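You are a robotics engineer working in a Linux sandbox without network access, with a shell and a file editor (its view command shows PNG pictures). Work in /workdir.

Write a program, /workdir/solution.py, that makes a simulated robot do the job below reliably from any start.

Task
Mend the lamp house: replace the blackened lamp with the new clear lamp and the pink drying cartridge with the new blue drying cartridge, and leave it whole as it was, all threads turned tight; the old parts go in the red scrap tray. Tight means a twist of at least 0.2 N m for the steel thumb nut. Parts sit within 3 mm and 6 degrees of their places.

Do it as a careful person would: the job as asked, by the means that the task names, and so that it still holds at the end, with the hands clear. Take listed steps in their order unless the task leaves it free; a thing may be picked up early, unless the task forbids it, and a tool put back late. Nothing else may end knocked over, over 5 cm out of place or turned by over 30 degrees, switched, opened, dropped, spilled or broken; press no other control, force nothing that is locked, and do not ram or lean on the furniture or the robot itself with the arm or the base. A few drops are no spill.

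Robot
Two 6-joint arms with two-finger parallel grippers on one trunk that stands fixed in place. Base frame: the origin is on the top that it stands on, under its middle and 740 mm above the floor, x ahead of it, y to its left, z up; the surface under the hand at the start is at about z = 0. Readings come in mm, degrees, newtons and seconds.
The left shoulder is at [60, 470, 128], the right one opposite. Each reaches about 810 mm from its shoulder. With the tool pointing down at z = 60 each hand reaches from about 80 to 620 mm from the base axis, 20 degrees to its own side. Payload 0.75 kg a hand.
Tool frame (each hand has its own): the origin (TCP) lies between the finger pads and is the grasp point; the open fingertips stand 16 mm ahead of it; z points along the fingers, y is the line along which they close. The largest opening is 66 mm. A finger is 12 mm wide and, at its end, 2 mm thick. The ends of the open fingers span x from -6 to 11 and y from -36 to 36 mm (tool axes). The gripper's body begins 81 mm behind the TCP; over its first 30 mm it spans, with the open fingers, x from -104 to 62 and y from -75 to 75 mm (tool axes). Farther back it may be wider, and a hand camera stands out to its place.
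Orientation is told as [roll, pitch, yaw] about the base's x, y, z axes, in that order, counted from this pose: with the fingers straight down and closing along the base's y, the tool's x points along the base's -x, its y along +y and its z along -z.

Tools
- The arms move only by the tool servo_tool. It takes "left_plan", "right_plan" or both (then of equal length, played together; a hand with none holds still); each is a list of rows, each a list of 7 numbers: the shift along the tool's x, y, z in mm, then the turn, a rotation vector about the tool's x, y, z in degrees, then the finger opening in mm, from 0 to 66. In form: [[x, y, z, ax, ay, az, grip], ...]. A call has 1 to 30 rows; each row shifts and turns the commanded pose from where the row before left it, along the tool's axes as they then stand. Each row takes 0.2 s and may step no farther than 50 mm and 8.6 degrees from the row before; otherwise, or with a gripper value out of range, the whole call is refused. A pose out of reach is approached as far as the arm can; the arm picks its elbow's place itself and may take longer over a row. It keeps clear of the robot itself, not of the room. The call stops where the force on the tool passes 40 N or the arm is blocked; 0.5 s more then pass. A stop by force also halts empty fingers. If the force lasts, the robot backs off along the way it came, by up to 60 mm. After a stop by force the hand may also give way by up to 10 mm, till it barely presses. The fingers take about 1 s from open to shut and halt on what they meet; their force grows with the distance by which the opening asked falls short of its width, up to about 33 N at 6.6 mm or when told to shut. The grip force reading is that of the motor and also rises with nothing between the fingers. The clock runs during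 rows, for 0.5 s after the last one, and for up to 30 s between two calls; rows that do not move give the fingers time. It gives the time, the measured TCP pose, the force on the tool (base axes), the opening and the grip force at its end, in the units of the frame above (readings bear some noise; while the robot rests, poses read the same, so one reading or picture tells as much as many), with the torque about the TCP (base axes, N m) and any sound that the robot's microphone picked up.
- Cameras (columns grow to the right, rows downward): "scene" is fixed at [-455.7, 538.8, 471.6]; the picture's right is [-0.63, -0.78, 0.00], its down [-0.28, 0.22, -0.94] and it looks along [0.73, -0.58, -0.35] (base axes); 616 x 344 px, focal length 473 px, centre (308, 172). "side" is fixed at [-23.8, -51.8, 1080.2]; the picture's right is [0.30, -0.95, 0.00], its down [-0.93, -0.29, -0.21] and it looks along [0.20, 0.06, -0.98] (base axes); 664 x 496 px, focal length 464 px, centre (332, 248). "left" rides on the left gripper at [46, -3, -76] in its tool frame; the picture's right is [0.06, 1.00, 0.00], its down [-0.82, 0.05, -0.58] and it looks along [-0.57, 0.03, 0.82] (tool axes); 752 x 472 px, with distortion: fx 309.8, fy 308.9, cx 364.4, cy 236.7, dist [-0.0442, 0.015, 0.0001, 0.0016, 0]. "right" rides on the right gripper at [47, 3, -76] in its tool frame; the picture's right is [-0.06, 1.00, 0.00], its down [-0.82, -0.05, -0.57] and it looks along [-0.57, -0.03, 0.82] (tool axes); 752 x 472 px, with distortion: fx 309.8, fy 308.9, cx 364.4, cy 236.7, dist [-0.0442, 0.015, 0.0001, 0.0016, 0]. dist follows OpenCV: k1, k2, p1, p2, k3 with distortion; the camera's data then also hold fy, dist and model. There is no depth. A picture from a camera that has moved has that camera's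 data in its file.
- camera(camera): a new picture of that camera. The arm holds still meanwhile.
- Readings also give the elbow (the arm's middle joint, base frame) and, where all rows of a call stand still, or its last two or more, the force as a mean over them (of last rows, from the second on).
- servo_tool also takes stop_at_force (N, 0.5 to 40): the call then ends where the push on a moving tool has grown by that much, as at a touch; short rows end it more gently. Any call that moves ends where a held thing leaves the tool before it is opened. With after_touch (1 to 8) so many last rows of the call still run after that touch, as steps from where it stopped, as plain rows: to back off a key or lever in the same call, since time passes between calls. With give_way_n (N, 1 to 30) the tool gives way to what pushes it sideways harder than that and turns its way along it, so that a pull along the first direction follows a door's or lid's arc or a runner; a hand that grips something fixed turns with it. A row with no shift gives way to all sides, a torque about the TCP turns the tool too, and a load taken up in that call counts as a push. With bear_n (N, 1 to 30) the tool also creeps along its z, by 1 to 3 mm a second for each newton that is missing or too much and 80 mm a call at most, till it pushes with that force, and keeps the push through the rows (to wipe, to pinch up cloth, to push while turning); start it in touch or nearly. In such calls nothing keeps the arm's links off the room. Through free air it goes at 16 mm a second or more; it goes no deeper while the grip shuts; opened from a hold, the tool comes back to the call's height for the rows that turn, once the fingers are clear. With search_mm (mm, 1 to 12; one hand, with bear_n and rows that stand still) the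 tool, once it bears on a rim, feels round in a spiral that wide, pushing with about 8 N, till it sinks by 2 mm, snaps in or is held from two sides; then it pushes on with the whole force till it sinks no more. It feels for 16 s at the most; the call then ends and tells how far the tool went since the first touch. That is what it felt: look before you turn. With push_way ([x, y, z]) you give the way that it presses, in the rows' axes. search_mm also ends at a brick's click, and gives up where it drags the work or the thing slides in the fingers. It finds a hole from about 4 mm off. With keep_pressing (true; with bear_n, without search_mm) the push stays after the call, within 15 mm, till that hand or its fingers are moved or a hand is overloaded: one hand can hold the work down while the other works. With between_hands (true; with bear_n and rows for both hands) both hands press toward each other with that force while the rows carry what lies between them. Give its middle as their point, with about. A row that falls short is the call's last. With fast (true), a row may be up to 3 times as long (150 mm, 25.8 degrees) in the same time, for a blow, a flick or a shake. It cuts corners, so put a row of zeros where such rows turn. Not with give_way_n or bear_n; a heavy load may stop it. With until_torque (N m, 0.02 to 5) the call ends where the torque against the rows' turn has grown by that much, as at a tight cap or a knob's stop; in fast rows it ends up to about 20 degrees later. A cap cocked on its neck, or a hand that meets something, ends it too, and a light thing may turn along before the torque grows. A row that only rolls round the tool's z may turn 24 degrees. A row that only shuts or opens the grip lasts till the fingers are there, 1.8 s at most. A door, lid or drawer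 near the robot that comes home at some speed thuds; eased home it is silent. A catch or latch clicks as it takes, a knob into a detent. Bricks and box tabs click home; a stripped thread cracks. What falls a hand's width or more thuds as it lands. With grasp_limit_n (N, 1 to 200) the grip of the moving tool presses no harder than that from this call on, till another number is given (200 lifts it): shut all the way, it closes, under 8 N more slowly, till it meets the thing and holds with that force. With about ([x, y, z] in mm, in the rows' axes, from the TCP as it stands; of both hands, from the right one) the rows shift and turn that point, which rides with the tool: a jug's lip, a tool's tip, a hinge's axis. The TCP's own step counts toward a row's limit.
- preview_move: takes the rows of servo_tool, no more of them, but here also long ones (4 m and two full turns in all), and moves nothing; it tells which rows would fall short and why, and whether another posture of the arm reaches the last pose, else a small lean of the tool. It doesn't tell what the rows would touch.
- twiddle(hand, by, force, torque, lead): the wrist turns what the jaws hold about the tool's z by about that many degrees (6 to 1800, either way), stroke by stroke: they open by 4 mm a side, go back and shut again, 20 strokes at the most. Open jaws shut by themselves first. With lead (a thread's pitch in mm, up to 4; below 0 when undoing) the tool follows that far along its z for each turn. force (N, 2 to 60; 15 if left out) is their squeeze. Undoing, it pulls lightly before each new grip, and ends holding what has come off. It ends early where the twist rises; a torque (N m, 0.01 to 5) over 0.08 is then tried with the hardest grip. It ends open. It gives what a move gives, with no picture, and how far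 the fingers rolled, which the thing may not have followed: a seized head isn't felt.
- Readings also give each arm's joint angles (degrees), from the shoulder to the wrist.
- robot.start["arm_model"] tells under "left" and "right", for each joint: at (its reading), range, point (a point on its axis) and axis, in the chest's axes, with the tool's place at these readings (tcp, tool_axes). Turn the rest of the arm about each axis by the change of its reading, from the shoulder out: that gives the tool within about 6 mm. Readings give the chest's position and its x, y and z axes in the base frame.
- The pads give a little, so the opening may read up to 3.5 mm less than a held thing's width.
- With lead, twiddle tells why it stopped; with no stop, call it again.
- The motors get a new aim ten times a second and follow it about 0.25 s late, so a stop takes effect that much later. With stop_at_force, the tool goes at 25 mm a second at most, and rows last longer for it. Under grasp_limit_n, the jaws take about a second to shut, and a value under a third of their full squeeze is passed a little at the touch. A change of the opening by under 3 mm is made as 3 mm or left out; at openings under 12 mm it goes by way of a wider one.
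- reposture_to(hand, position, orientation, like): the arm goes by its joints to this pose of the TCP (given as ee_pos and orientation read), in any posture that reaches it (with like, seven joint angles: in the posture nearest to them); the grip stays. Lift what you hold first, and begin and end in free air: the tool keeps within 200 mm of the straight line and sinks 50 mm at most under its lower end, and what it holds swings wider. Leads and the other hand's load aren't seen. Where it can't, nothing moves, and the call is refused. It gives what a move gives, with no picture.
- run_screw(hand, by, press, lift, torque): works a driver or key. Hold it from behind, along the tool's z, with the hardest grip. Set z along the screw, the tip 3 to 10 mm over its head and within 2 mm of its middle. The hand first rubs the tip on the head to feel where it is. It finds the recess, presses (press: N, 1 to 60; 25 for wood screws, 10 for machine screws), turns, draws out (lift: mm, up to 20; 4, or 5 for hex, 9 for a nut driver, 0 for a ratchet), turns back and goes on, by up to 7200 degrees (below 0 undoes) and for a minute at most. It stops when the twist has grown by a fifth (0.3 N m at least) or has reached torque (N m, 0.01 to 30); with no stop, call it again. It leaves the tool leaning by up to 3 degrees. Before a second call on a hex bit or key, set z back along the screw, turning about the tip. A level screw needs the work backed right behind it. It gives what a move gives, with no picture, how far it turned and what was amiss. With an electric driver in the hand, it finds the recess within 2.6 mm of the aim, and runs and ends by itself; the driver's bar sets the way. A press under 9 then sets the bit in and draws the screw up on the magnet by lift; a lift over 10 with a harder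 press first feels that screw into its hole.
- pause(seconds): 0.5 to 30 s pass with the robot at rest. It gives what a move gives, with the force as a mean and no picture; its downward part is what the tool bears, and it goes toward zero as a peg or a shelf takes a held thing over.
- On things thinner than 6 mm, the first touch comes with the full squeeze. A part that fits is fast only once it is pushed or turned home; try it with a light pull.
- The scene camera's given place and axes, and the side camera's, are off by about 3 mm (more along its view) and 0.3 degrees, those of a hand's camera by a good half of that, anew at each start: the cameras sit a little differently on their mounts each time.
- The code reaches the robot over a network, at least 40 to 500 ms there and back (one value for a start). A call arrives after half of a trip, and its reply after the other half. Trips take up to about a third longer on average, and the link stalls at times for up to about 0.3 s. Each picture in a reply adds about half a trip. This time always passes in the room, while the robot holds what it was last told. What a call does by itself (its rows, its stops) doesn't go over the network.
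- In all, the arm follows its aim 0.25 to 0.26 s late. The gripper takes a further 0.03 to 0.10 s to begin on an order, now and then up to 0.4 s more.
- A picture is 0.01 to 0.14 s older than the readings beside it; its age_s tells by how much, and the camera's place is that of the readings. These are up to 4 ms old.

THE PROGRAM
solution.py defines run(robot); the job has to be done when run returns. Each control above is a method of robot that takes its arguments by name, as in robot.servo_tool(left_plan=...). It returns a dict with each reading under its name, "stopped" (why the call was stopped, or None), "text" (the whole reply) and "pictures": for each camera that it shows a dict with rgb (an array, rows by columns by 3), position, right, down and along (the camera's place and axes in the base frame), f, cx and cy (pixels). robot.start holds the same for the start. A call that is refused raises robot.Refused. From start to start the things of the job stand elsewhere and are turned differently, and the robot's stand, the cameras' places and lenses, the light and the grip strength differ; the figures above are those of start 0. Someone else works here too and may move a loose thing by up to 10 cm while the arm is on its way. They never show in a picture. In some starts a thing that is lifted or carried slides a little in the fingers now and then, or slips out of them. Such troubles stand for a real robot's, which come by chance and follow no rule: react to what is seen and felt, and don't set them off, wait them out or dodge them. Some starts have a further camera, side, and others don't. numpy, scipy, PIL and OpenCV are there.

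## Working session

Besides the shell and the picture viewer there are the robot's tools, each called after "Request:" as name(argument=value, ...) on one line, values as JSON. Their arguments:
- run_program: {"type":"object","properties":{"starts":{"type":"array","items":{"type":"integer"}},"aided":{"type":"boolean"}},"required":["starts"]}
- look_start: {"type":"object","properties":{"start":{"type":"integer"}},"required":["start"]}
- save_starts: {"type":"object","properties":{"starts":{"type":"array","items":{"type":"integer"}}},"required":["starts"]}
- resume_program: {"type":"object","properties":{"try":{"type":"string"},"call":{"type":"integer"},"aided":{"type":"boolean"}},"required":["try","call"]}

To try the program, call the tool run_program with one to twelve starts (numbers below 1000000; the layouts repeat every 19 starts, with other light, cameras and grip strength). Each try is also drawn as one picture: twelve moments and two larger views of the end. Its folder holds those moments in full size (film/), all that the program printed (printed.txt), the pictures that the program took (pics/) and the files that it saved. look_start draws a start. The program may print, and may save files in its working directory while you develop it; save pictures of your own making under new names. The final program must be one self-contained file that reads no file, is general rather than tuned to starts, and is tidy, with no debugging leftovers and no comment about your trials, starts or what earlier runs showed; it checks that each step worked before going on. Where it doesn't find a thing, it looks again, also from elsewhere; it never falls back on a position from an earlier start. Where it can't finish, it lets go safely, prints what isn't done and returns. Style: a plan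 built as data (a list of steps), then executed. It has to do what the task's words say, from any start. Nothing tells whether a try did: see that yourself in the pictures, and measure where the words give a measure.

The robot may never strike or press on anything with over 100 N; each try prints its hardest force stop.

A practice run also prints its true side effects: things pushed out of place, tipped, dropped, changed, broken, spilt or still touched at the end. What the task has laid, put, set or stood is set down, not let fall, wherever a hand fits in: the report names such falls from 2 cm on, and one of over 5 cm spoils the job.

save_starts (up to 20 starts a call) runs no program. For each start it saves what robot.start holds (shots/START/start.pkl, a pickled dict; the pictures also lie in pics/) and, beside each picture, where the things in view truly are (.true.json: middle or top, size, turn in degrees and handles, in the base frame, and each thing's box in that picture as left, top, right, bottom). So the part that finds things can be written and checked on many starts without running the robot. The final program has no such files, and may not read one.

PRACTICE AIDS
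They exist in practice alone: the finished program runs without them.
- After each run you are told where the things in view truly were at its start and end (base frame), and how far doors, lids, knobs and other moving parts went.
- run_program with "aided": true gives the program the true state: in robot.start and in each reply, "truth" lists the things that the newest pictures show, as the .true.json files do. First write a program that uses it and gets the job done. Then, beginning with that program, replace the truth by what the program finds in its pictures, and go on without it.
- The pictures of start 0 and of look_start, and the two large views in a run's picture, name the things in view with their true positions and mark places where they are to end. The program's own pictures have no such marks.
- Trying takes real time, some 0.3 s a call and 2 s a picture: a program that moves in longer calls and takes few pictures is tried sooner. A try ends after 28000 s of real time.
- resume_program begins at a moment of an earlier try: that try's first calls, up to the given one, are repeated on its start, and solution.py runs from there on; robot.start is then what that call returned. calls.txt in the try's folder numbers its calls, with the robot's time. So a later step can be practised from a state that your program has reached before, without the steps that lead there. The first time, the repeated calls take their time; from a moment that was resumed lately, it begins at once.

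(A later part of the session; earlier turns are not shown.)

```bash
cd /workdir && grep WORLD runs/060_start108/log.txt; sed -n '/STEP 12/,$p' runs/060_start108/log.txt | cut -c1-170 | head -50; echo; sed -n '/STEP 12/,/HITCH/p' runs/060_start107/log.txt | cut -c1-170 | tail -22
```

```text
[36|047] WORLD leafl [401.  64. -80.] tray [  79. -238.  -89.] lamp  [161.   9. -72.] holde [ 228. -189.  -89.] blue  [ 384. -559.  -47.] clear [ 173. -194.   64.]
[69|088] WORLD leafl [401.  64. -80.] tray [  80. -237.  -89.] lamp  [162.   8. -72.] holde [ 231. -184.  -89.] blue  [ 384. -559.  -47.] clear [ 173. -194.   64.]
[410|450] STEP 12 fit the blue cartridge cpu 79 wall 916
[411|451] search blue cartridge 1 [ 226.3 -559.6  297.6] 0.61
[412|451] short 7.45 [-0.9  0.2 -3.8]
[414|454] refit blue cartridge fit 0.07/11 [ 0.  -0.6 10.6] [-1.8 -0.  -0. ] @[ 375.6 -548.6    9.9] T:err[ 167.5 -440.5   -0.1] tilt 90.0/90
[414|454] search blue cartridge 0 [ 480.7 -543.7  161.6] 0.28
[414|454] search blue cartridge 1 [ 482.7 -559.2  278.6] 0.33
[414|454] search blue cartridge 2 None 0.00
[417|457] refit blue cartridge fit 0.25/20 [ -0.   44.1 -10.2] [ 2.1 -0.  -0. ] @[ 328.8 -564.2    9.9] T:err[ 121.9 -455.    -0.1] tilt 90.0/90
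[417|457] search blue cartridge 0 None 0.00
[417|457] search blue cartridge 1 [ 128.4 -559.9  272.6] 0.01
[417|457] search blue cartridge 2 None 0.00
[420|460] refit blue cartridge fit 0.00/0 [0. 0. 0.] [0. 0. 0.] @[ 367.8 -541.3    9.9] T:err[ 160.3 -432.8   -0.1] tilt 90.0/90
[420|460] search blue cartridge 0 [ 203.6 -127.7  168. ] 0.11
[420|460] search blue cartridge 1 [198.3 -95.4 301.3] 0.28
[420|460] search blue cartridge 2 [203.2 -90.2 141.8] 0.04
[423|463] refit blue cartridge fit 0.00/0 [0. 0. 0.] [0. 0. 0.] @[ 367.8 -541.3    9.9] T:err[ 160.3 -432.8   -0.1] tilt 90.0/90
[423|463] search blue cartridge 0 None 0.00
[423|463] search blue cartridge 1 None 0.00
[423|463] search blue cartridge 2 None 0.00
[426|466] refit blue cartridge fit 0.00/0 [0. 0. 0.] [0. 0. 0.] @[ 367.8 -541.3    9.9] T:err[ 160.3 -432.8   -0.1] tilt 90.0/90
[426|466] search blue cartridge 0 [ 180. -155.  320.] -0.25
[426|466] search blue cartridge 1 [ 203.9 -136.2  259.3] 0.15
[426|466] search blue cartridge 2 [ 202.9 -129.9  332.8] 0.21
[427|466] short 7.10 [-3.4 -6.  -3.7]
[429|469] refit blue cartridge fit 0.00/0 [0. 0. 0.] [0. 0. 0.] @[ 367.8 -541.3    9.9] T:err[ 160.3 -432.8   -0.1] tilt 90.0/90
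[429|469] search blue cartridge 0 None 0.00
[429|469] search blue cartridge 1 None 0.00
[429|469] search blue cartridge 2 None 0.00
[432|473] refit blue cartridge fit 0.00/0 [0. 0. 0.] [0. 0. 0.] @[ 367.8 -541.3    9.9] T:err[ 160.3 -432.8   -0.1] tilt 90.0/90
[432|473] search blue cartridge 0 None 0.00
[432|473] search blue cartridge 1 None 0.00
[432|473] search blue cartridge 2 None 0.00
[435|476] refit blue cartridge fit 0.00/0 [0. 0. 0.] [0. 0. 0.] @[ 367.8 -541.3    9.9] T:err[ 160.3 -432.8   -0.1] tilt 90.0/90
[435|476] search blue cartridge 0 [-54.3 -13.8  99.2] 0.18
[435|476] search blue cartridge 1 [ 203.6 -123.6  110.5] 0.20
[435|476] search blue cartridge 2 [-52.2 -15.6 190.1] 0.29
[438|479] refit blue cartridge fit 0.00/0 [0. 0. 0.] [0. 0. 0.] @[ 367.8 -541.3    9.9] T:err[ 160.3 -432.8   -0.1] tilt 90.0/90
[438|479] search blue cartridge 0 None 0.00
[438|479] search blue cartridge 1 None 0.00
[438|479] search blue cartridge 2 None 0.00
[442|483] refit blue cartridge fit 0.18/25 [ 0.6  3.9 35.3] [-9.5  0.2  0. ] @[ 389.2 -569.6   10.5] T:err[ 178.6 -463.5    0.5] tilt 89.8/90
[442|483] search blue cartridge 0 [224.  -81.2 138.5] 0.29
[442|483] search blue cartridge 1 [202.2 -93.9 305.1] 0.12
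[442|483] search blue cartridge 2 [ 200. -125.   40.] -0.25
[444|483] short 9.57 [-0.7  2.5  2.9]
[446|487] refit blue cartridge fit 0.00/0 [0. 0. 0.] [0. 0. 0.] @[ 367.8 -541.3    9.9] T:err[ 160.3 -432.8   -0.1] tilt 90.0/90
[446|487] search blue cartridge 0 None 0.00
[446|487] search blue cartridge 1 None 0.00
[446|487] search blue cartridge 2 None 0.00
[448|487] short 7.70 [-0.9  0.1 -5.1]

[429|470] STEP 12 fit the blue cartridge cpu 89 wall 975
[430|471] search blue cartridge 1 None 0.00
[433|474] refit blue cartridge fit 0.94/136 [-0.4 -3.1 -2.9] [-3.1 -0.1  0. ] @[168.9 -93.1   9.5] T:err[-5.5 -0.1 -0.5] tilt 90.1/90
[434|475] plan blue cartridge right g38 c0.9->[156. 105.  29.]H 11.32
[438|479] refit blue cartridge fit 0.86/96 [-0.7 -0.3 -3. ] [ 0.2 -0.   0. ] @[171.9 -92.8   9.2] T:err[-2.5  0.1 -0.8] tilt 90.0/90
[438|479] refit tray fit 0.75/50 [-2.2 -0.6  0.5] [-0.1  0.2  0. ] @[  74.9 -233.6    0.5]
[438|479] refit holder fit 0.90/232 [0.5 0.3 0.3] [0.1 0.1 0.8] @[ 224.1 -239.     0.3]
[438|479] approach 32.05 3.76
[442|483] refit blue cartridge fit 0.78/68 [-0.4 -0.1  0.2] [-0.2  0.2 -0. ] @[171.8 -93.    9.5] T:err[-2.7 -0.  -0.4] tilt 89.8/90
[444|483] short 7.19 [-3.6 -7.4 18. ]
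[449|483] !  stopped in row 3 (right hand): the force on the tool passed its limit at 40 N (the readings are from after the
[449|483] HITCH the right arm was stopped: stopped in row 3 (right hand): the force on the tool passed its limit at 40 N (the readings are from after the stop); the comma
```

```bash
cd /workdir; ls; wc -l src/*
```

```text
__pycache__
all13.sh
all16.sh
all3.sh
build.py
dev.py
devlog.py
devsol.py
e1.py
ed.py
exp.py
fallback_059.py
hc.py
lampset.py
lg.sh
mont.py
nl.sh
ov.py
pics
runs
shots
solution.py
src
st.py
start0
state_open15.pkl
state_spares15.pkl
t1.py
t10.py
t11.py
t12.py
t13.py
t14.py
t15.py
t16.py
t2.py
t3.py
t4.py
t5.py
t6.py
t7.py
t8.py
t9.py
v
wc.py
    76 src/a_geom.py
   458 src/b_vision.py
   275 src/c_kin.py
   235 src/d_things.py
   374 src/e_room.py
   231 src/f_eyes.py
   533 src/g_job.py
  2182 total
```

```bash
cd /workdir; cat src/a_geom.py src/b_vision.py
```

```text
from functools import cached_property, lru_cache
from itertools import product

import cv2
import numpy as np
from scipy.optimize import least_squares
from scipy.spatial import ConvexHull
from scipy.spatial.transform import Rotation

DOWN = np.diag([-1.0, 1.0, -1.0])
X, Y, Z = np.eye(3)


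def unit(v):
    v = np.asarray(v, float)
    return v / (np.linalg.norm(v, axis=-1, keepdims=True) + 1e-12)


def turn(vector):
    """Rotation matrix of a rotation vector in degrees."""
    return cv2.Rodrigues(np.radians(np.asarray(vector, float)))[0]


def turn_of(R):
    return Rotation.from_matrix(R).as_rotvec(degrees=True)


def pose(p=(0, 0, 0), R=np.eye(3)):
    T = np.eye(4)
    T[:3, :3], T[:3, 3] = R, p
    return T


def flat(x, y, yaw=0.0, z=0.0):
    return pose((x, y, z), turn(Z * yaw))


def inv(T):
    return pose(-T[:3, :3].T @ T[:3, 3], T[:3, :3].T)


def carry(T, points):
    return np.asarray(points, float) @ T[:3, :3].T + T[:3, 3]


def shifted(T, by):
    return pose(T[:3, 3] + np.asarray(by, float), T[:3, :3])


def heading(v):
    return float(np.degrees(np.arctan2(v[1], v[0])))


def angle_between(a, b):
    return float(np.degrees(np.arccos(np.clip(unit(a) @ unit(b), -1, 1))))


def swing(a, b):
    """The least rotation that takes the direction a to b."""
    return turn(unit(np.cross(a, b)) * angle_between(a, b))


def gap(A, B):
    """Distance in mm and angle in degrees between two poses."""
    return (float(np.linalg.norm(A[:3, 3] - B[:3, 3])),
            float(np.linalg.norm(turn_of(A[:3, :3].T @ B[:3, :3]))))


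def between(A, B, t):
    R = A[:3, :3] @ turn(t * turn_of(A[:3, :3].T @ B[:3, :3]))
    return pose(A[:3, 3] + t * (B[:3, 3] - A[:3, 3]), R)


def squared(R):
    u, _, v = np.linalg.svd(R)
    return u @ v


# ------------------------------------------------------------------ pictures and edge models

# The ways in which the colour may change across an edge, from outside to inside, as weights on red, green, blue.
LIGHT, DARK, COOL = (0.33, 0.34, 0.33), (-0.33, -0.34, -0.33), (-1.6, 0.0, 1.6)
TONES = {"light": [LIGHT], "dark": [DARK], "green": [(-1.0, 1.5, -0.5)], "cool": [COOL], "blue": [(-1.0, -0.3, 1.0)],
         "red": [(1.0, -1.0, -0.3)], "pink": [(1.0, -1.0, -0.3), (-0.7, 0.3, 0.9)], "brass": [(1.0, 0.3, -1.3)],
         "any": [LIGHT, DARK], "steel": [LIGHT, COOL], "neutral": [LIGHT, DARK, COOL]}
TONE_NAMES = list(TONES)
TONE_WEIGHTS = np.array([(ways * 3)[:3] for ways in TONES.values()], np.float32)
FAR = 90.0

# Bounds on the logarithms of red over green, blue over red, and green, less those of the table.
COLOURS = {"table": ((-0.06, -0.08, -0.75), (0.06, 0.065, 0.3)), "pale": ((-0.14, 0.075, -0.35), (0.03, 0.34, 2)),
           "white": ((-0.14, 0.09, 0.08), (0.03, 0.34, 2)), "grey": ((-0.14, 0.06, -0.75), (0.04, 0.34, 0.7)),
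           "dark": ((-0.2, -0.05, -9), (0.2, 0.42, -0.5)), "blue": ((-0.6, 0.38, -9), (0.0, 9, 1)),
           "green": ((-9, -9, -9), (-0.3, 0.75, 1)), "red": ((0.45, -9, -9), (9, -0.25, 1)),
           "dim": ((-0.14, 0.075, -9), (0.03, 0.4, -0.05)),
           "brass": ((0.03, -9, -1.2), (0.45, -0.17, 1)), "pink": ((0.12, -0.35, -1), (0.5, 0.12, 1))}


class View:
    """A picture with its lens and its camera's pose."""

    def __init__(self, picture):
        self.rgb = np.ascontiguousarray(picture["rgb"][..., :3])
        self.h, self.w = self.rgb.shape[:2]
        self.f = np.array([picture["f"], picture.get("fy") or picture["f"]], float)
        self.c = np.array([picture["cx"], picture["cy"]], float) - 0.5
        dist = picture.get("dist")
        self.dist = np.zeros(5) if dist is None else np.asarray(dist, float)
        axes = np.array([picture["right"], picture["down"], picture["along"]], float).T
        self.T = pose(picture["position"], squared(axes))
        self.smooth = cv2.GaussianBlur(self.rgb.astype(np.float32), (0, 0), 0.7)
        self.hidden = np.zeros((self.h, self.w), np.uint8)
        self.blockers = []

    @property
    def eye(self):
        return self.T[:3, 3]

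    def project(self, points):
        q = (np.asarray(points, float) - self.eye) @ self.T[:3, :3]
        depth = np.maximum(q[..., 2], 1e-3)
        x, y = np.clip(q[..., 0] / depth, -3, 3), np.clip(q[..., 1] / depth, -3, 3)
        k1, k2, p1, p2, k3 = self.dist
        r2 = x * x + y * y
        radial = 1 + r2 * (k1 + r2 * (k2 + r2 * k3))
        bent = np.stack([x * radial + 2 * p1 * x * y + p2 * (r2 + 2 * x * x),
                         y * radial + p1 * (r2 + 2 * y * y) + 2 * p2 * x * y], -1)
        return bent * self.f + self.c

    def rays(self, pixels):
        K = np.array([[self.f[0], 0, self.c[0]], [0, self.f[1], self.c[1]], [0, 0, 1]])
        xy = cv2.undistortPoints(np.asarray(pixels, float).reshape(-1, 1, 2), K, self.dist)[:, 0]
        return unit(np.c_[xy, np.ones(len(xy))] @ self.T[:3, :3].T)

    def on_level(self, pixels, z):
        rays = self.rays(pixels)
        return self.eye + rays * ((z - self.eye[2]) / np.minimum(rays[:, 2], -1e-3))[:, None]

    def shows(self, pixels, margin=2):
        u, v = pixels[..., 0], pixels[..., 1]
        inside = (u >= margin) & (v >= margin) & (u < self.w - 1 - margin) & (v < self.h - 1 - margin)
        col, row = np.clip(u, 0, self.w - 1).astype(int), np.clip(v, 0, self.h - 1).astype(int)
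        return inside & (self.hidden[row, col] == 0)

    def sees(self, points):
        """Which points are in the picture, with none of the known bodies in front of them."""
        seen = self.shows(self.project(points))
        for shape, T in self.blockers:
            if seen.any():
                back = inv(T)
                seen[seen] = ~shape.covers(carry(back, points[seen]), carry(back, self.eye))
        return seen

    def colours(self, pixels):
        pixels = np.asarray(pixels, np.float32)
        grid = pixels.reshape(-1, pixels.shape[-2], 2) if pixels.ndim > 2 else pixels[None]
        found = cv2.remap(self.smooth, grid[..., 0], grid[..., 1], cv2.INTER_LINEAR,
                          borderMode=cv2.BORDER_REPLICATE)
        return found.reshape(pixels.shape[:-1] + (3,))

    def has(self, colour, points, careful, unknown):
        """How well the picture shows a colour at some points; unknown where it does not show them."""
        at = self.project(points)
        col, row = np.moveaxis(np.clip(np.round(at), 0, (self.w - 1, self.h - 1)).astype(int), -1, 0)
        return np.where(self.sees(points) if careful else self.shows(at), self.classes[colour][row, col].astype(float), unknown)

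    def outline(self, points):
        """Mask of the convex outline of some points."""
        mask = np.zeros((self.h, self.w), np.uint8)
        hull = cv2.convexHull(np.round(self.project(points)).astype(np.int32))
        return cv2.fillConvexPoly(mask, hull, 1)

    def hide(self, points, grow=3):
        self.hidden |= cv2.dilate(self.outline(points), np.ones((2 * grow + 1,) * 2, np.uint8))

    @cached_property
    def classes(self):
        """For each named colour, how well each pixel has it, judged against the colour of the table."""
        r, g, b = np.log(self.smooth + 4).transpose(2, 0, 1)
        tint = np.stack([r - g, b - r, g], -1)
        pixels = np.mgrid[0:self.w:7, 0:self.h:7].reshape(2, -1).T
        near = (np.abs(self.on_level(pixels, 0)[:, :2]) < 550).all(1)
        u, w, light = (some := tint[pixels[:, 1], pixels[:, 0]]).T
        some = some[near & (np.abs(u) < 0.2) & (w > -0.38) & (light > 4.5)]
        if len(some):
            alike = (np.abs(some[::6, None] - some) < (0.02, 0.03, 0.12)).all(-1).sum(1)
            tint = tint - some[::6][np.argmax(alike * np.exp(-some[::6, 1] / 0.08))]
        maps = {name: np.clip((np.minimum(tint - low, high - tint) / (0.04, 0.04, 0.15)).min(-1) + 0.5, 0, 1)
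                .astype(np.float16) for name, (low, high) in COLOURS.items()}
        return dict(maps, ground=np.maximum(maps["table"], maps["red"]))


class Shape:
    """The edges of a thing in its own frame, and the solids that may hide them."""

    KINDS = ("fixed", "rims", "rods", "boxes", "blocks", "drums", "glasses")

    def __init__(self, step=2.5):
        self.step = step
        for name in self.KINDS:
            setattr(self, name, [])

    def __add__(self, other):
        both = Shape(self.step)
        for name in self.KINDS:
            setattr(both, name, getattr(self, name) + getattr(other, name))
        return both

    def moved(self, by):
        x, y, z = by = np.asarray(by, float)
        new = Shape(self.step)
        new.fixed = [rows + np.r_[by, np.zeros(7)] for rows in self.fixed]
        new.rims = [(centre + by, *rest) for centre, *rest in self.rims]
        for name in ("rods", "drums", "glasses"):
            setattr(new, name, [(a + x, b + y, c + z, d + z, *rest) for a, b, c, d, *rest in getattr(self, name)])
        for name in ("boxes", "blocks"):
            setattr(new, name, [(low + by, high + by, *rest) for low, high, *rest in getattr(self, name)])
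        return new

    def distance(self, points):
        """How far points are from the solids, up to FAR; below 0 inside."""
        drums = self.drums + self.glasses
        bounds = np.array(self.blocks + [((x - r, y - r, z0), (x + r, y + r, z1)) for x, y, z0, z1, r in drums])
        near = ((points > bounds.min((0, 1)) - FAR) & (points < bounds.max((0, 1)) + FAR)).all(-1)
        p, result = points[near], np.full(points.shape[:-1], FAR)
        parts = [np.abs(p - (low + high) / 2) - (high - low) / 2 for low, high in self.blocks]
        parts += [np.c_[np.hypot(p[:, 0] - x, p[:, 1] - y) - r, np.abs(p[:, 2] - (z0 + z1) / 2) - (z1 - z0) / 2]
                  for x, y, z0, z1, r in drums]
        result[near] = np.min([np.linalg.norm(np.maximum(d, 0), axis=1) + np.minimum(d.max(1), 0) for d in parts], 0)
        return np.minimum(result, FAR)

    def _rows(self, points, along, out, tone):
        points = np.asarray(points, float)
        fill = np.ones((len(points), 1))
        return np.c_[points, fill * along, fill * out, fill * TONE_NAMES.index(tone)]

    def _line(self, a, b, out, tone):
        a, b = np.asarray(a, float), np.asarray(b, float)
        n = max(2, int(np.linalg.norm(b - a) / self.step))
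        return self._rows(a + np.outer((np.arange(n) + 0.5) / n, b - a), unit(b - a), np.asarray(out, float), tone)

    def line(self, a, b, out, tone):
        self.fixed.append(self._line(a, b, out, tone))
        return self

    def _spokes(self, radius):
        n = max(14, int(2 * np.pi * radius / self.step * 1.5))
        t = np.arange(n) * 2 * np.pi / n
        return np.c_[np.cos(t), np.sin(t), 0 * t]

    def ring(self, x, y, z, radius, tone):
        """The border of a level disc."""
        out = self._spokes(radius)
        self.fixed.append(self._rows((x, y, z) + radius * out, np.cross(Z, out), out, tone))
        return self

    def rim(self, x, y, z, radius, way, tone, band=False):
        """The outline of a cylinder's upper (way 1) or lower (-1) end; with band, a line round its flank."""
        self.rims.append((np.array([x, y, z], float), radius, way, tone, band))
        return self

    def rod(self, x, y, z0, z1, radius, tone=None, clear=False):
        """An upright cylinder; with a tone, its two flanks are edges; a clear one hides nothing."""
        if tone:
            self.rods.append((x, y, z0, z1, radius, tone))
        (self.glasses if clear else self.drums).append((x, y, z0, z1, radius))
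        return self

    def box(self, low, high, tone=None, fillet=0.0, solid=True):
        """A box; with a tone, its silhouette is an edge."""
        low, high = np.asarray(low, float), np.asarray(high, float)
        if tone:
            self.boxes.append((low, high, tone, fillet))
        if solid:
            self.blocks.append((low + 0.6 * fillet, high - 0.6 * fillet))
        return self

    def _silhouettes(self, eye):
        for centre, radius, way, tone, band in self.rims:
            spokes = self._spokes(radius)
            points = centre + radius * spokes
            sight = unit(eye - points)
            flank, end = (sight * spokes).sum(1), sight[:, 2] * way
            keep = flank > 0.15 if band else flank * end < 0
            out = Z * way + spokes * (0 if band else 1)
            yield self._rows(points[keep], np.cross(Z, spokes[keep]), out[keep], tone)
        for x, y, z0, z1, radius, tone in self.rods:
            away = np.array([eye[0] - x, eye[1] - y, 0.0])
            distance = np.linalg.norm(away)
            if distance > 1.2 * radius:
                for side in (-1, 1):
                    out = turn(Z * side * np.degrees(np.arccos(radius / distance))) @ away / distance
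                    yield self._line((x, y, z0) + radius * out, (x, y, z1) + radius * out, out, tone)
        for low, high, tone, fillet in self.boxes:
            middle, half = (low + high) / 2, (high - low) / 2
            for i, j, k in ((0, 1, 2), (1, 2, 0), (2, 0, 1)):
                for a, b in ((1, 1), (1, -1), (-1, 1), (-1, -1)):
                    na, nb, along = np.eye(3)[j] * a, np.eye(3)[k] * b, np.eye(3)[i]
                    centre = middle + na * (half[j] - fillet) + nb * (half[k] - fillet)
                    da, db = (eye - centre) @ na - fillet, (eye - centre) @ nb - fillet
                    if da * db < 0:
                        out = unit(na * abs(db) + nb * abs(da))
                        reach = along * (half[i] - fillet - 1)
                        yield self._line(centre + fillet * out - reach, centre + fillet * out + reach, out, tone)

    def covers(self, points, eye):
        way = eye - points
        start = points + unit(way) * 1.2
        way = np.where(np.abs(way) < 1e-6, 1e-6, way)
        covered = np.zeros(len(points), bool)
        for low, high in self.blocks:
            a, b = (low + 0.25 - start) / way, (high - 0.25 - start) / way
            covered |= np.maximum(np.minimum(a, b).max(1), 0) < np.minimum(np.maximum(a, b).min(1), 1)
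        for x, y, z0, z1, radius in self.drums:
            off = start[:, :2] - (x, y)
            a, b = (way[:, :2] ** 2).sum(1), (off * way[:, :2]).sum(1)
            root = np.sqrt(np.maximum(b * b - a * ((off ** 2).sum(1) - (radius - 0.25) ** 2), 0))
            s, t = (z0 + 0.25 - start[:, 2]) / way[:, 2], (z1 - 0.25 - start[:, 2]) / way[:, 2]
            enter = np.maximum(np.maximum((-b - root) / a, np.minimum(s, t)), 0)
            covered |= enter < np.minimum(np.minimum((-b + root) / a, np.maximum(s, t)), 1)
        return covered

    def edges(self, view, T):
        """Edge points that the view should show: own coordinates, pixels, outward normals, tones."""
        eye = carry(inv(T), view.eye)
        rows = np.vstack(self.fixed + list(self._silhouettes(eye)) + [np.zeros((0, 10))])
        rows = rows[~self.covers(rows[:, :3], eye)]
        at = view.project(carry(T, rows[:, :3]))
        along = view.project(carry(T, rows[:, :3] + 0.2 * rows[:, 3:6])) - at
        out = view.project(carry(T, rows[:, :3] + 0.2 * rows[:, 6:9])) - at
        normal = unit(along) @ [[0, 1], [-1, 0]]
        normal *= np.where((normal * out).sum(1) < 0, -1, 1)[:, None]
        keep = view.sees(carry(T, rows[:, :3])) & (np.linalg.norm(rows[:, :3] - eye, axis=1) > 40)
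        return rows[keep, :3], at[keep], normal[keep], rows[keep, 9].astype(int)


def edge_strength(view, at, normal, tones, offsets):
    """Contrast of the expected kind, at offsets along each edge's normal."""
    spots = at[:, None] + normal[:, None] * np.asarray(offsets, float)[None, :, None]
    inner, outer = view.colours(spots - normal[:, None]), view.colours(spots + normal[:, None])
    return np.einsum("nkc,nwc->nkw", inner - outer, TONE_WEIGHTS[tones]).max(2) * view.shows(spots, 1)


def nearest_edges(view, at, normal, tones, reach):
    """Offset along the normal to the best edge in reach, and that edge's strength."""
    offsets = np.arange(-reach - 0.5, reach + 0.75, 0.5)
    strength = edge_strength(view, at, normal, tones, offsets)
    left, mid, right = strength[:, :-2], strength[:, 1:-1], strength[:, 2:]
    peaks = np.where((mid >= left) & (mid > right), np.maximum(mid, 0), 0)
    best = np.argmax(np.sqrt(peaks) * np.exp(-0.5 * (offsets[1:-1] / reach) ** 2), 1)
    each = np.arange(len(at))
    a, b, c = left[each, best], mid[each, best], right[each, best]
    fine = np.clip(0.25 * (a - c) / np.minimum(a - 2 * b + c, -1e-6), -0.25, 0.25)
    return offsets[1:-1][best] + fine, peaks[each, best]


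def nudged(T, step):
    return T @ pose(step[:3], turn(step[3:]))


class Fit:
    """A pose, the share of its edges that the pictures bear out, their number, and how far it is from the guess."""

    def __init__(self, T, share=0.0, count=0, doubt=None, surprise=0.0):
        self.T, self.share, self.count, self.doubt, self.surprise = T, share, count, doubt, surprise


def fit_shape(views, shape, guess, sigma, reaches=(6, 4, 3, 2, 2), start=None):
    """Pull a shape onto the pictures' edges; sigma is the doubt about the guess in its own axes."""
    T = guess if start is None else start
    prior = np.diag(1 / np.square(np.asarray(sigma, float)))
    fit = Fit(T)
    for reach in reaches:
        found = []
        for view in views:
            points, at, normal, tones = shape.edges(view, T)
            if len(points):
                offset, strength = nearest_edges(view, at, normal, tones, reach)
                found.append((view, points, at + normal * offset[:, None], normal, strength))
        if not found:
            return Fit(T)
        strength = np.concatenate([f[4] for f in found])
        trust = np.clip((strength - 4) / 16, 0, 1)

        def misses(S):
            return np.concatenate([((v.project(carry(S, p)) - goal) * n).sum(1) for v, p, goal, n, _ in found])

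        miss = misses(T)
        slopes = np.stack([(misses(nudged(T, 0.01 * e)) - miss) / 0.01 for e in np.eye(6)], 1)
        off = inv(guess) @ T
        off = np.r_[off[:3, 3], turn_of(off[:3, :3])]
        step = np.zeros(6)
        for scale in reach * np.array([0.8, 0.5, 0.35, 0.3]):
            weight = trust / (1 + ((miss + slopes @ step) / scale) ** 2) ** 2 / (0.8 * reach)
            normal_matrix = slopes.T @ (slopes * weight[:, None]) + prior
            step = -np.linalg.solve(normal_matrix, slopes.T @ (weight * miss) + prior @ off)
        T = nudged(T, step)
        good = (np.abs(miss + slopes @ step) < 1.2) & (strength > 7)
        fit = Fit(T, float(good.mean()), int(good.sum()), np.linalg.inv(normal_matrix), (off + step) @ prior @ (off + step))
    return fit


def best_shifts(view, shape, T, reach, count=3):
    """The shifts in the picture, up to reach pixels, under which the shape's edges match best."""
    points, at, normal, tones = shape.edges(view, T)
    size = 2 * reach + 1
    score = np.zeros((size, size), np.float32)
    soft = cv2.GaussianBlur(view.smooth, (0, 0), 1.2)
    slopes = [np.pad(cv2.Sobel(soft, cv2.CV_32F, *d) * (view.hidden == 0)[..., None] / 4, [(reach,) * 2] * 2 + [(0, 0)])
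              for d in ((1, 0), (0, 1))]
    for (u, v), n, tone in zip(np.round(at).astype(int), normal.astype(np.float32), tones):
        du, dv = (s[v:v + size, u:u + size] @ TONE_WEIGHTS[tone, :len(TONES[TONE_NAMES[tone]])].T for s in slopes)
        score += np.clip((-(du * n[0] + dv * n[1]) - np.abs(du * n[1] - dv * n[0])).max(2), 0, 14)
    shifts = []
    for _ in range(count):
        v, u = np.unravel_index(np.argmax(score), score.shape)
        shifts.append(np.array([u - reach, v - reach], float))
        cv2.circle(score, (int(u), int(v)), 6, -1, -1)
    return carry(T, points.mean(0) if len(points) else np.zeros(3)), shifts


def best_fit(view, shape, guess, sigma, starts):
    fits = [fit_shape([view], shape, guess, sigma, (9, 7, 5, 4, 3, 2, 2), start) for start in starts]
    return max(fits, key=lambda fit: fit.count * fit.share / (1 + fit.surprise / 40))


def seek_shape(view, shape, guess, sigma, reach, level=False):
    """Fit a shape that may lie up to reach pixels from where it is expected."""
    middle, shifts = best_shifts(view, shape, guess, reach)
    at = view.project(middle)
    slopes = (view.project(middle + np.array([X, Y])) - at).T
    starts = [guess]
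    for shift in shifts:
        if level:
            starts.append(shifted(guess, np.r_[np.linalg.solve(slopes.T @ slopes + 0.1 * np.eye(2), slopes.T @ shift), 0]))
        else:
            starts.append(pose(view.eye, swing(*view.rays([at, at + shift]))) @ pose(-view.eye) @ guess)
    return best_fit(view, shape, guess, sigma, starts)


class Patches:
    """Coloured spots on a thing and on the table round it, for finding it anywhere in a picture."""

    UNKNOWN = 0.4

    def __init__(self):
        self.groups = {}

    def add(self, group, points, normals):
        """A group is named by its colour, and by a further word if that colour has several."""
        rows = np.c_[points, np.broadcast_to(unit(normals), np.shape(points))]
        self.groups[group] = np.vstack([self.groups.get(group, np.zeros((0, 6))), rows])
        return self

    def face(self, group, xs, ys, zs, normal):
        return self.add(group, np.array(list(product(xs, ys, zs)), float), normal)

    def barrel(self, group, radius, zs):
        for angle in range(0, 360, 45):
            out = turn(Z * angle)[0]
            self.add(group, [0.8 * radius * out + Z * z for z in zs], out)
        return self

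    def disc(self, group, radius, z, way=1, x=0.0):
        return self.add(group, [(x, 0, z) + radius * turn(Z * angle)[0] for angle in range(0, 360, 72)], Z * way)

    def resting(self, rest):
        new = Patches()
        for group, rows in self.groups.items():
            new.add(group, carry(rest, rows[:, :3]), rows[:, 3:] @ rest[:3, :3].T)
        return new

    def surround(self, group, outline, margin):
        """Add spots of the ground round an outline."""
        low, high = outline.min(0), outline.max(0)
        xs, ys = (np.linspace(low[i], high[i], 7)[1::2] for i in (0, 1))
        for way, edge in ((-1, low - margin), (1, high + margin)):
            self.face(group, xs, edge[1:2], [0], Y * way * high[2] + Z * margin)
            self.face(group, edge[:1], ys, [0], X * way * high[2] + Z * margin)
        return self

    def evidence(self, view, places, careful):
        """How strongly a picture speaks for the thing being at each of the places (x, y, yaw)."""
        cos, sin = np.cos(np.radians(places[:, 2:])), np.sin(np.radians(places[:, 2:]))

        def turned(v):
            return np.stack([cos * v[:, 0] - sin * v[:, 1], sin * v[:, 0] + cos * v[:, 1], 0 * cos + v[:, 2]], -1)

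        total = np.zeros(len(places))
        for group, rows in self.groups.items():
            points = turned(rows[:, :3]) + places[:, None] * (1, 1, 0)
            facing = np.clip((turned(rows[:, 3:]) * unit(view.eye - points)).sum(-1) - 0.1, 0, 0.4)
            match = view.has(group.split()[0], points, careful, self.UNKNOWN)
            mean = ((match * facing).sum(1) + 0.02 * self.UNKNOWN) / (facing.sum(1) + 0.02)
            total += np.log((mean + 0.06) / (self.UNKNOWN + 0.06))
        return total / len(self.groups)

    def seeds(self, views, cell, yaws):
        """The places (x, y, yaw) that put a spot of the first group where the views mostly show its colour."""
        group, rows = next(iter(self.groups.items()))
        colour, seeds = group.split()[0], []
        for anchor in rows[np.linspace(0, len(rows) - 1, 3).astype(int), :3]:
            spots = [np.zeros((0, 3))]
            for view in views:
                pixels = np.argwhere((view.classes[colour] > 0.5) & (view.hidden == 0))[:, ::-1]
                if len(pixels):
                    some = view.on_level(pixels[::1 + len(pixels) // 8000], anchor[2])
                    some = np.unique(np.round(some / (cell, cell, 0.1)), axis=0) * (cell, cell, 0.1)
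                    spots.append(some[view.sees(some) & (np.abs(some) < 800).all(1)])
            spots = np.unique(np.vstack(spots), axis=0)
            if len(views) > 2:
                votes = sum(view.has(colour, spots, True, 0.25) - 0.25 for view in views)
                spots = spots[np.argsort(-votes)[:2000]]
            seeds += [(spots - turn(Z * yaw) @ anchor) * (1, 1, 0) + Z * yaw for yaw in yaws]
        return np.unique(np.round(np.vstack(seeds) / (cell, cell, 1)), axis=0) * (cell, cell, 1)

    def search(self, views, cell, yaws, allowed):
        """The best place (x, y, yaw) and the evidence for it."""
        def rate(places, careful):
            return sum(np.maximum(self.evidence(view, places, careful), -0.25) for view in views)

        seeds = self.seeds(views, cell, yaws)
        seeds = seeds[allowed(seeds[:, :2])]
        if not len(seeds):
            return None, 0.0
        scores = np.concatenate([rate(chunk, False) for chunk in np.array_split(seeds, 1 + len(seeds) // 4000)])
        places = seeds[np.argsort(-scores)[:300]]
        random, spread = np.random.default_rng(0), np.array([cell, cell, yaws[1] - yaws[0]]) * 0.6
        for shrink in (1.0, 0.7, 0.45, 0.25):
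            places = places[np.argsort(-rate(places, True))[:10]]
            places = np.vstack([places, (places + random.normal(size=(24, 1, 3)) * spread * shrink).reshape(-1, 3)])
            places = places[allowed(places[:, :2])]
        scores = rate(places, True)
        return places[scores > scores.max() - 0.02][0], float(scores.max())
```

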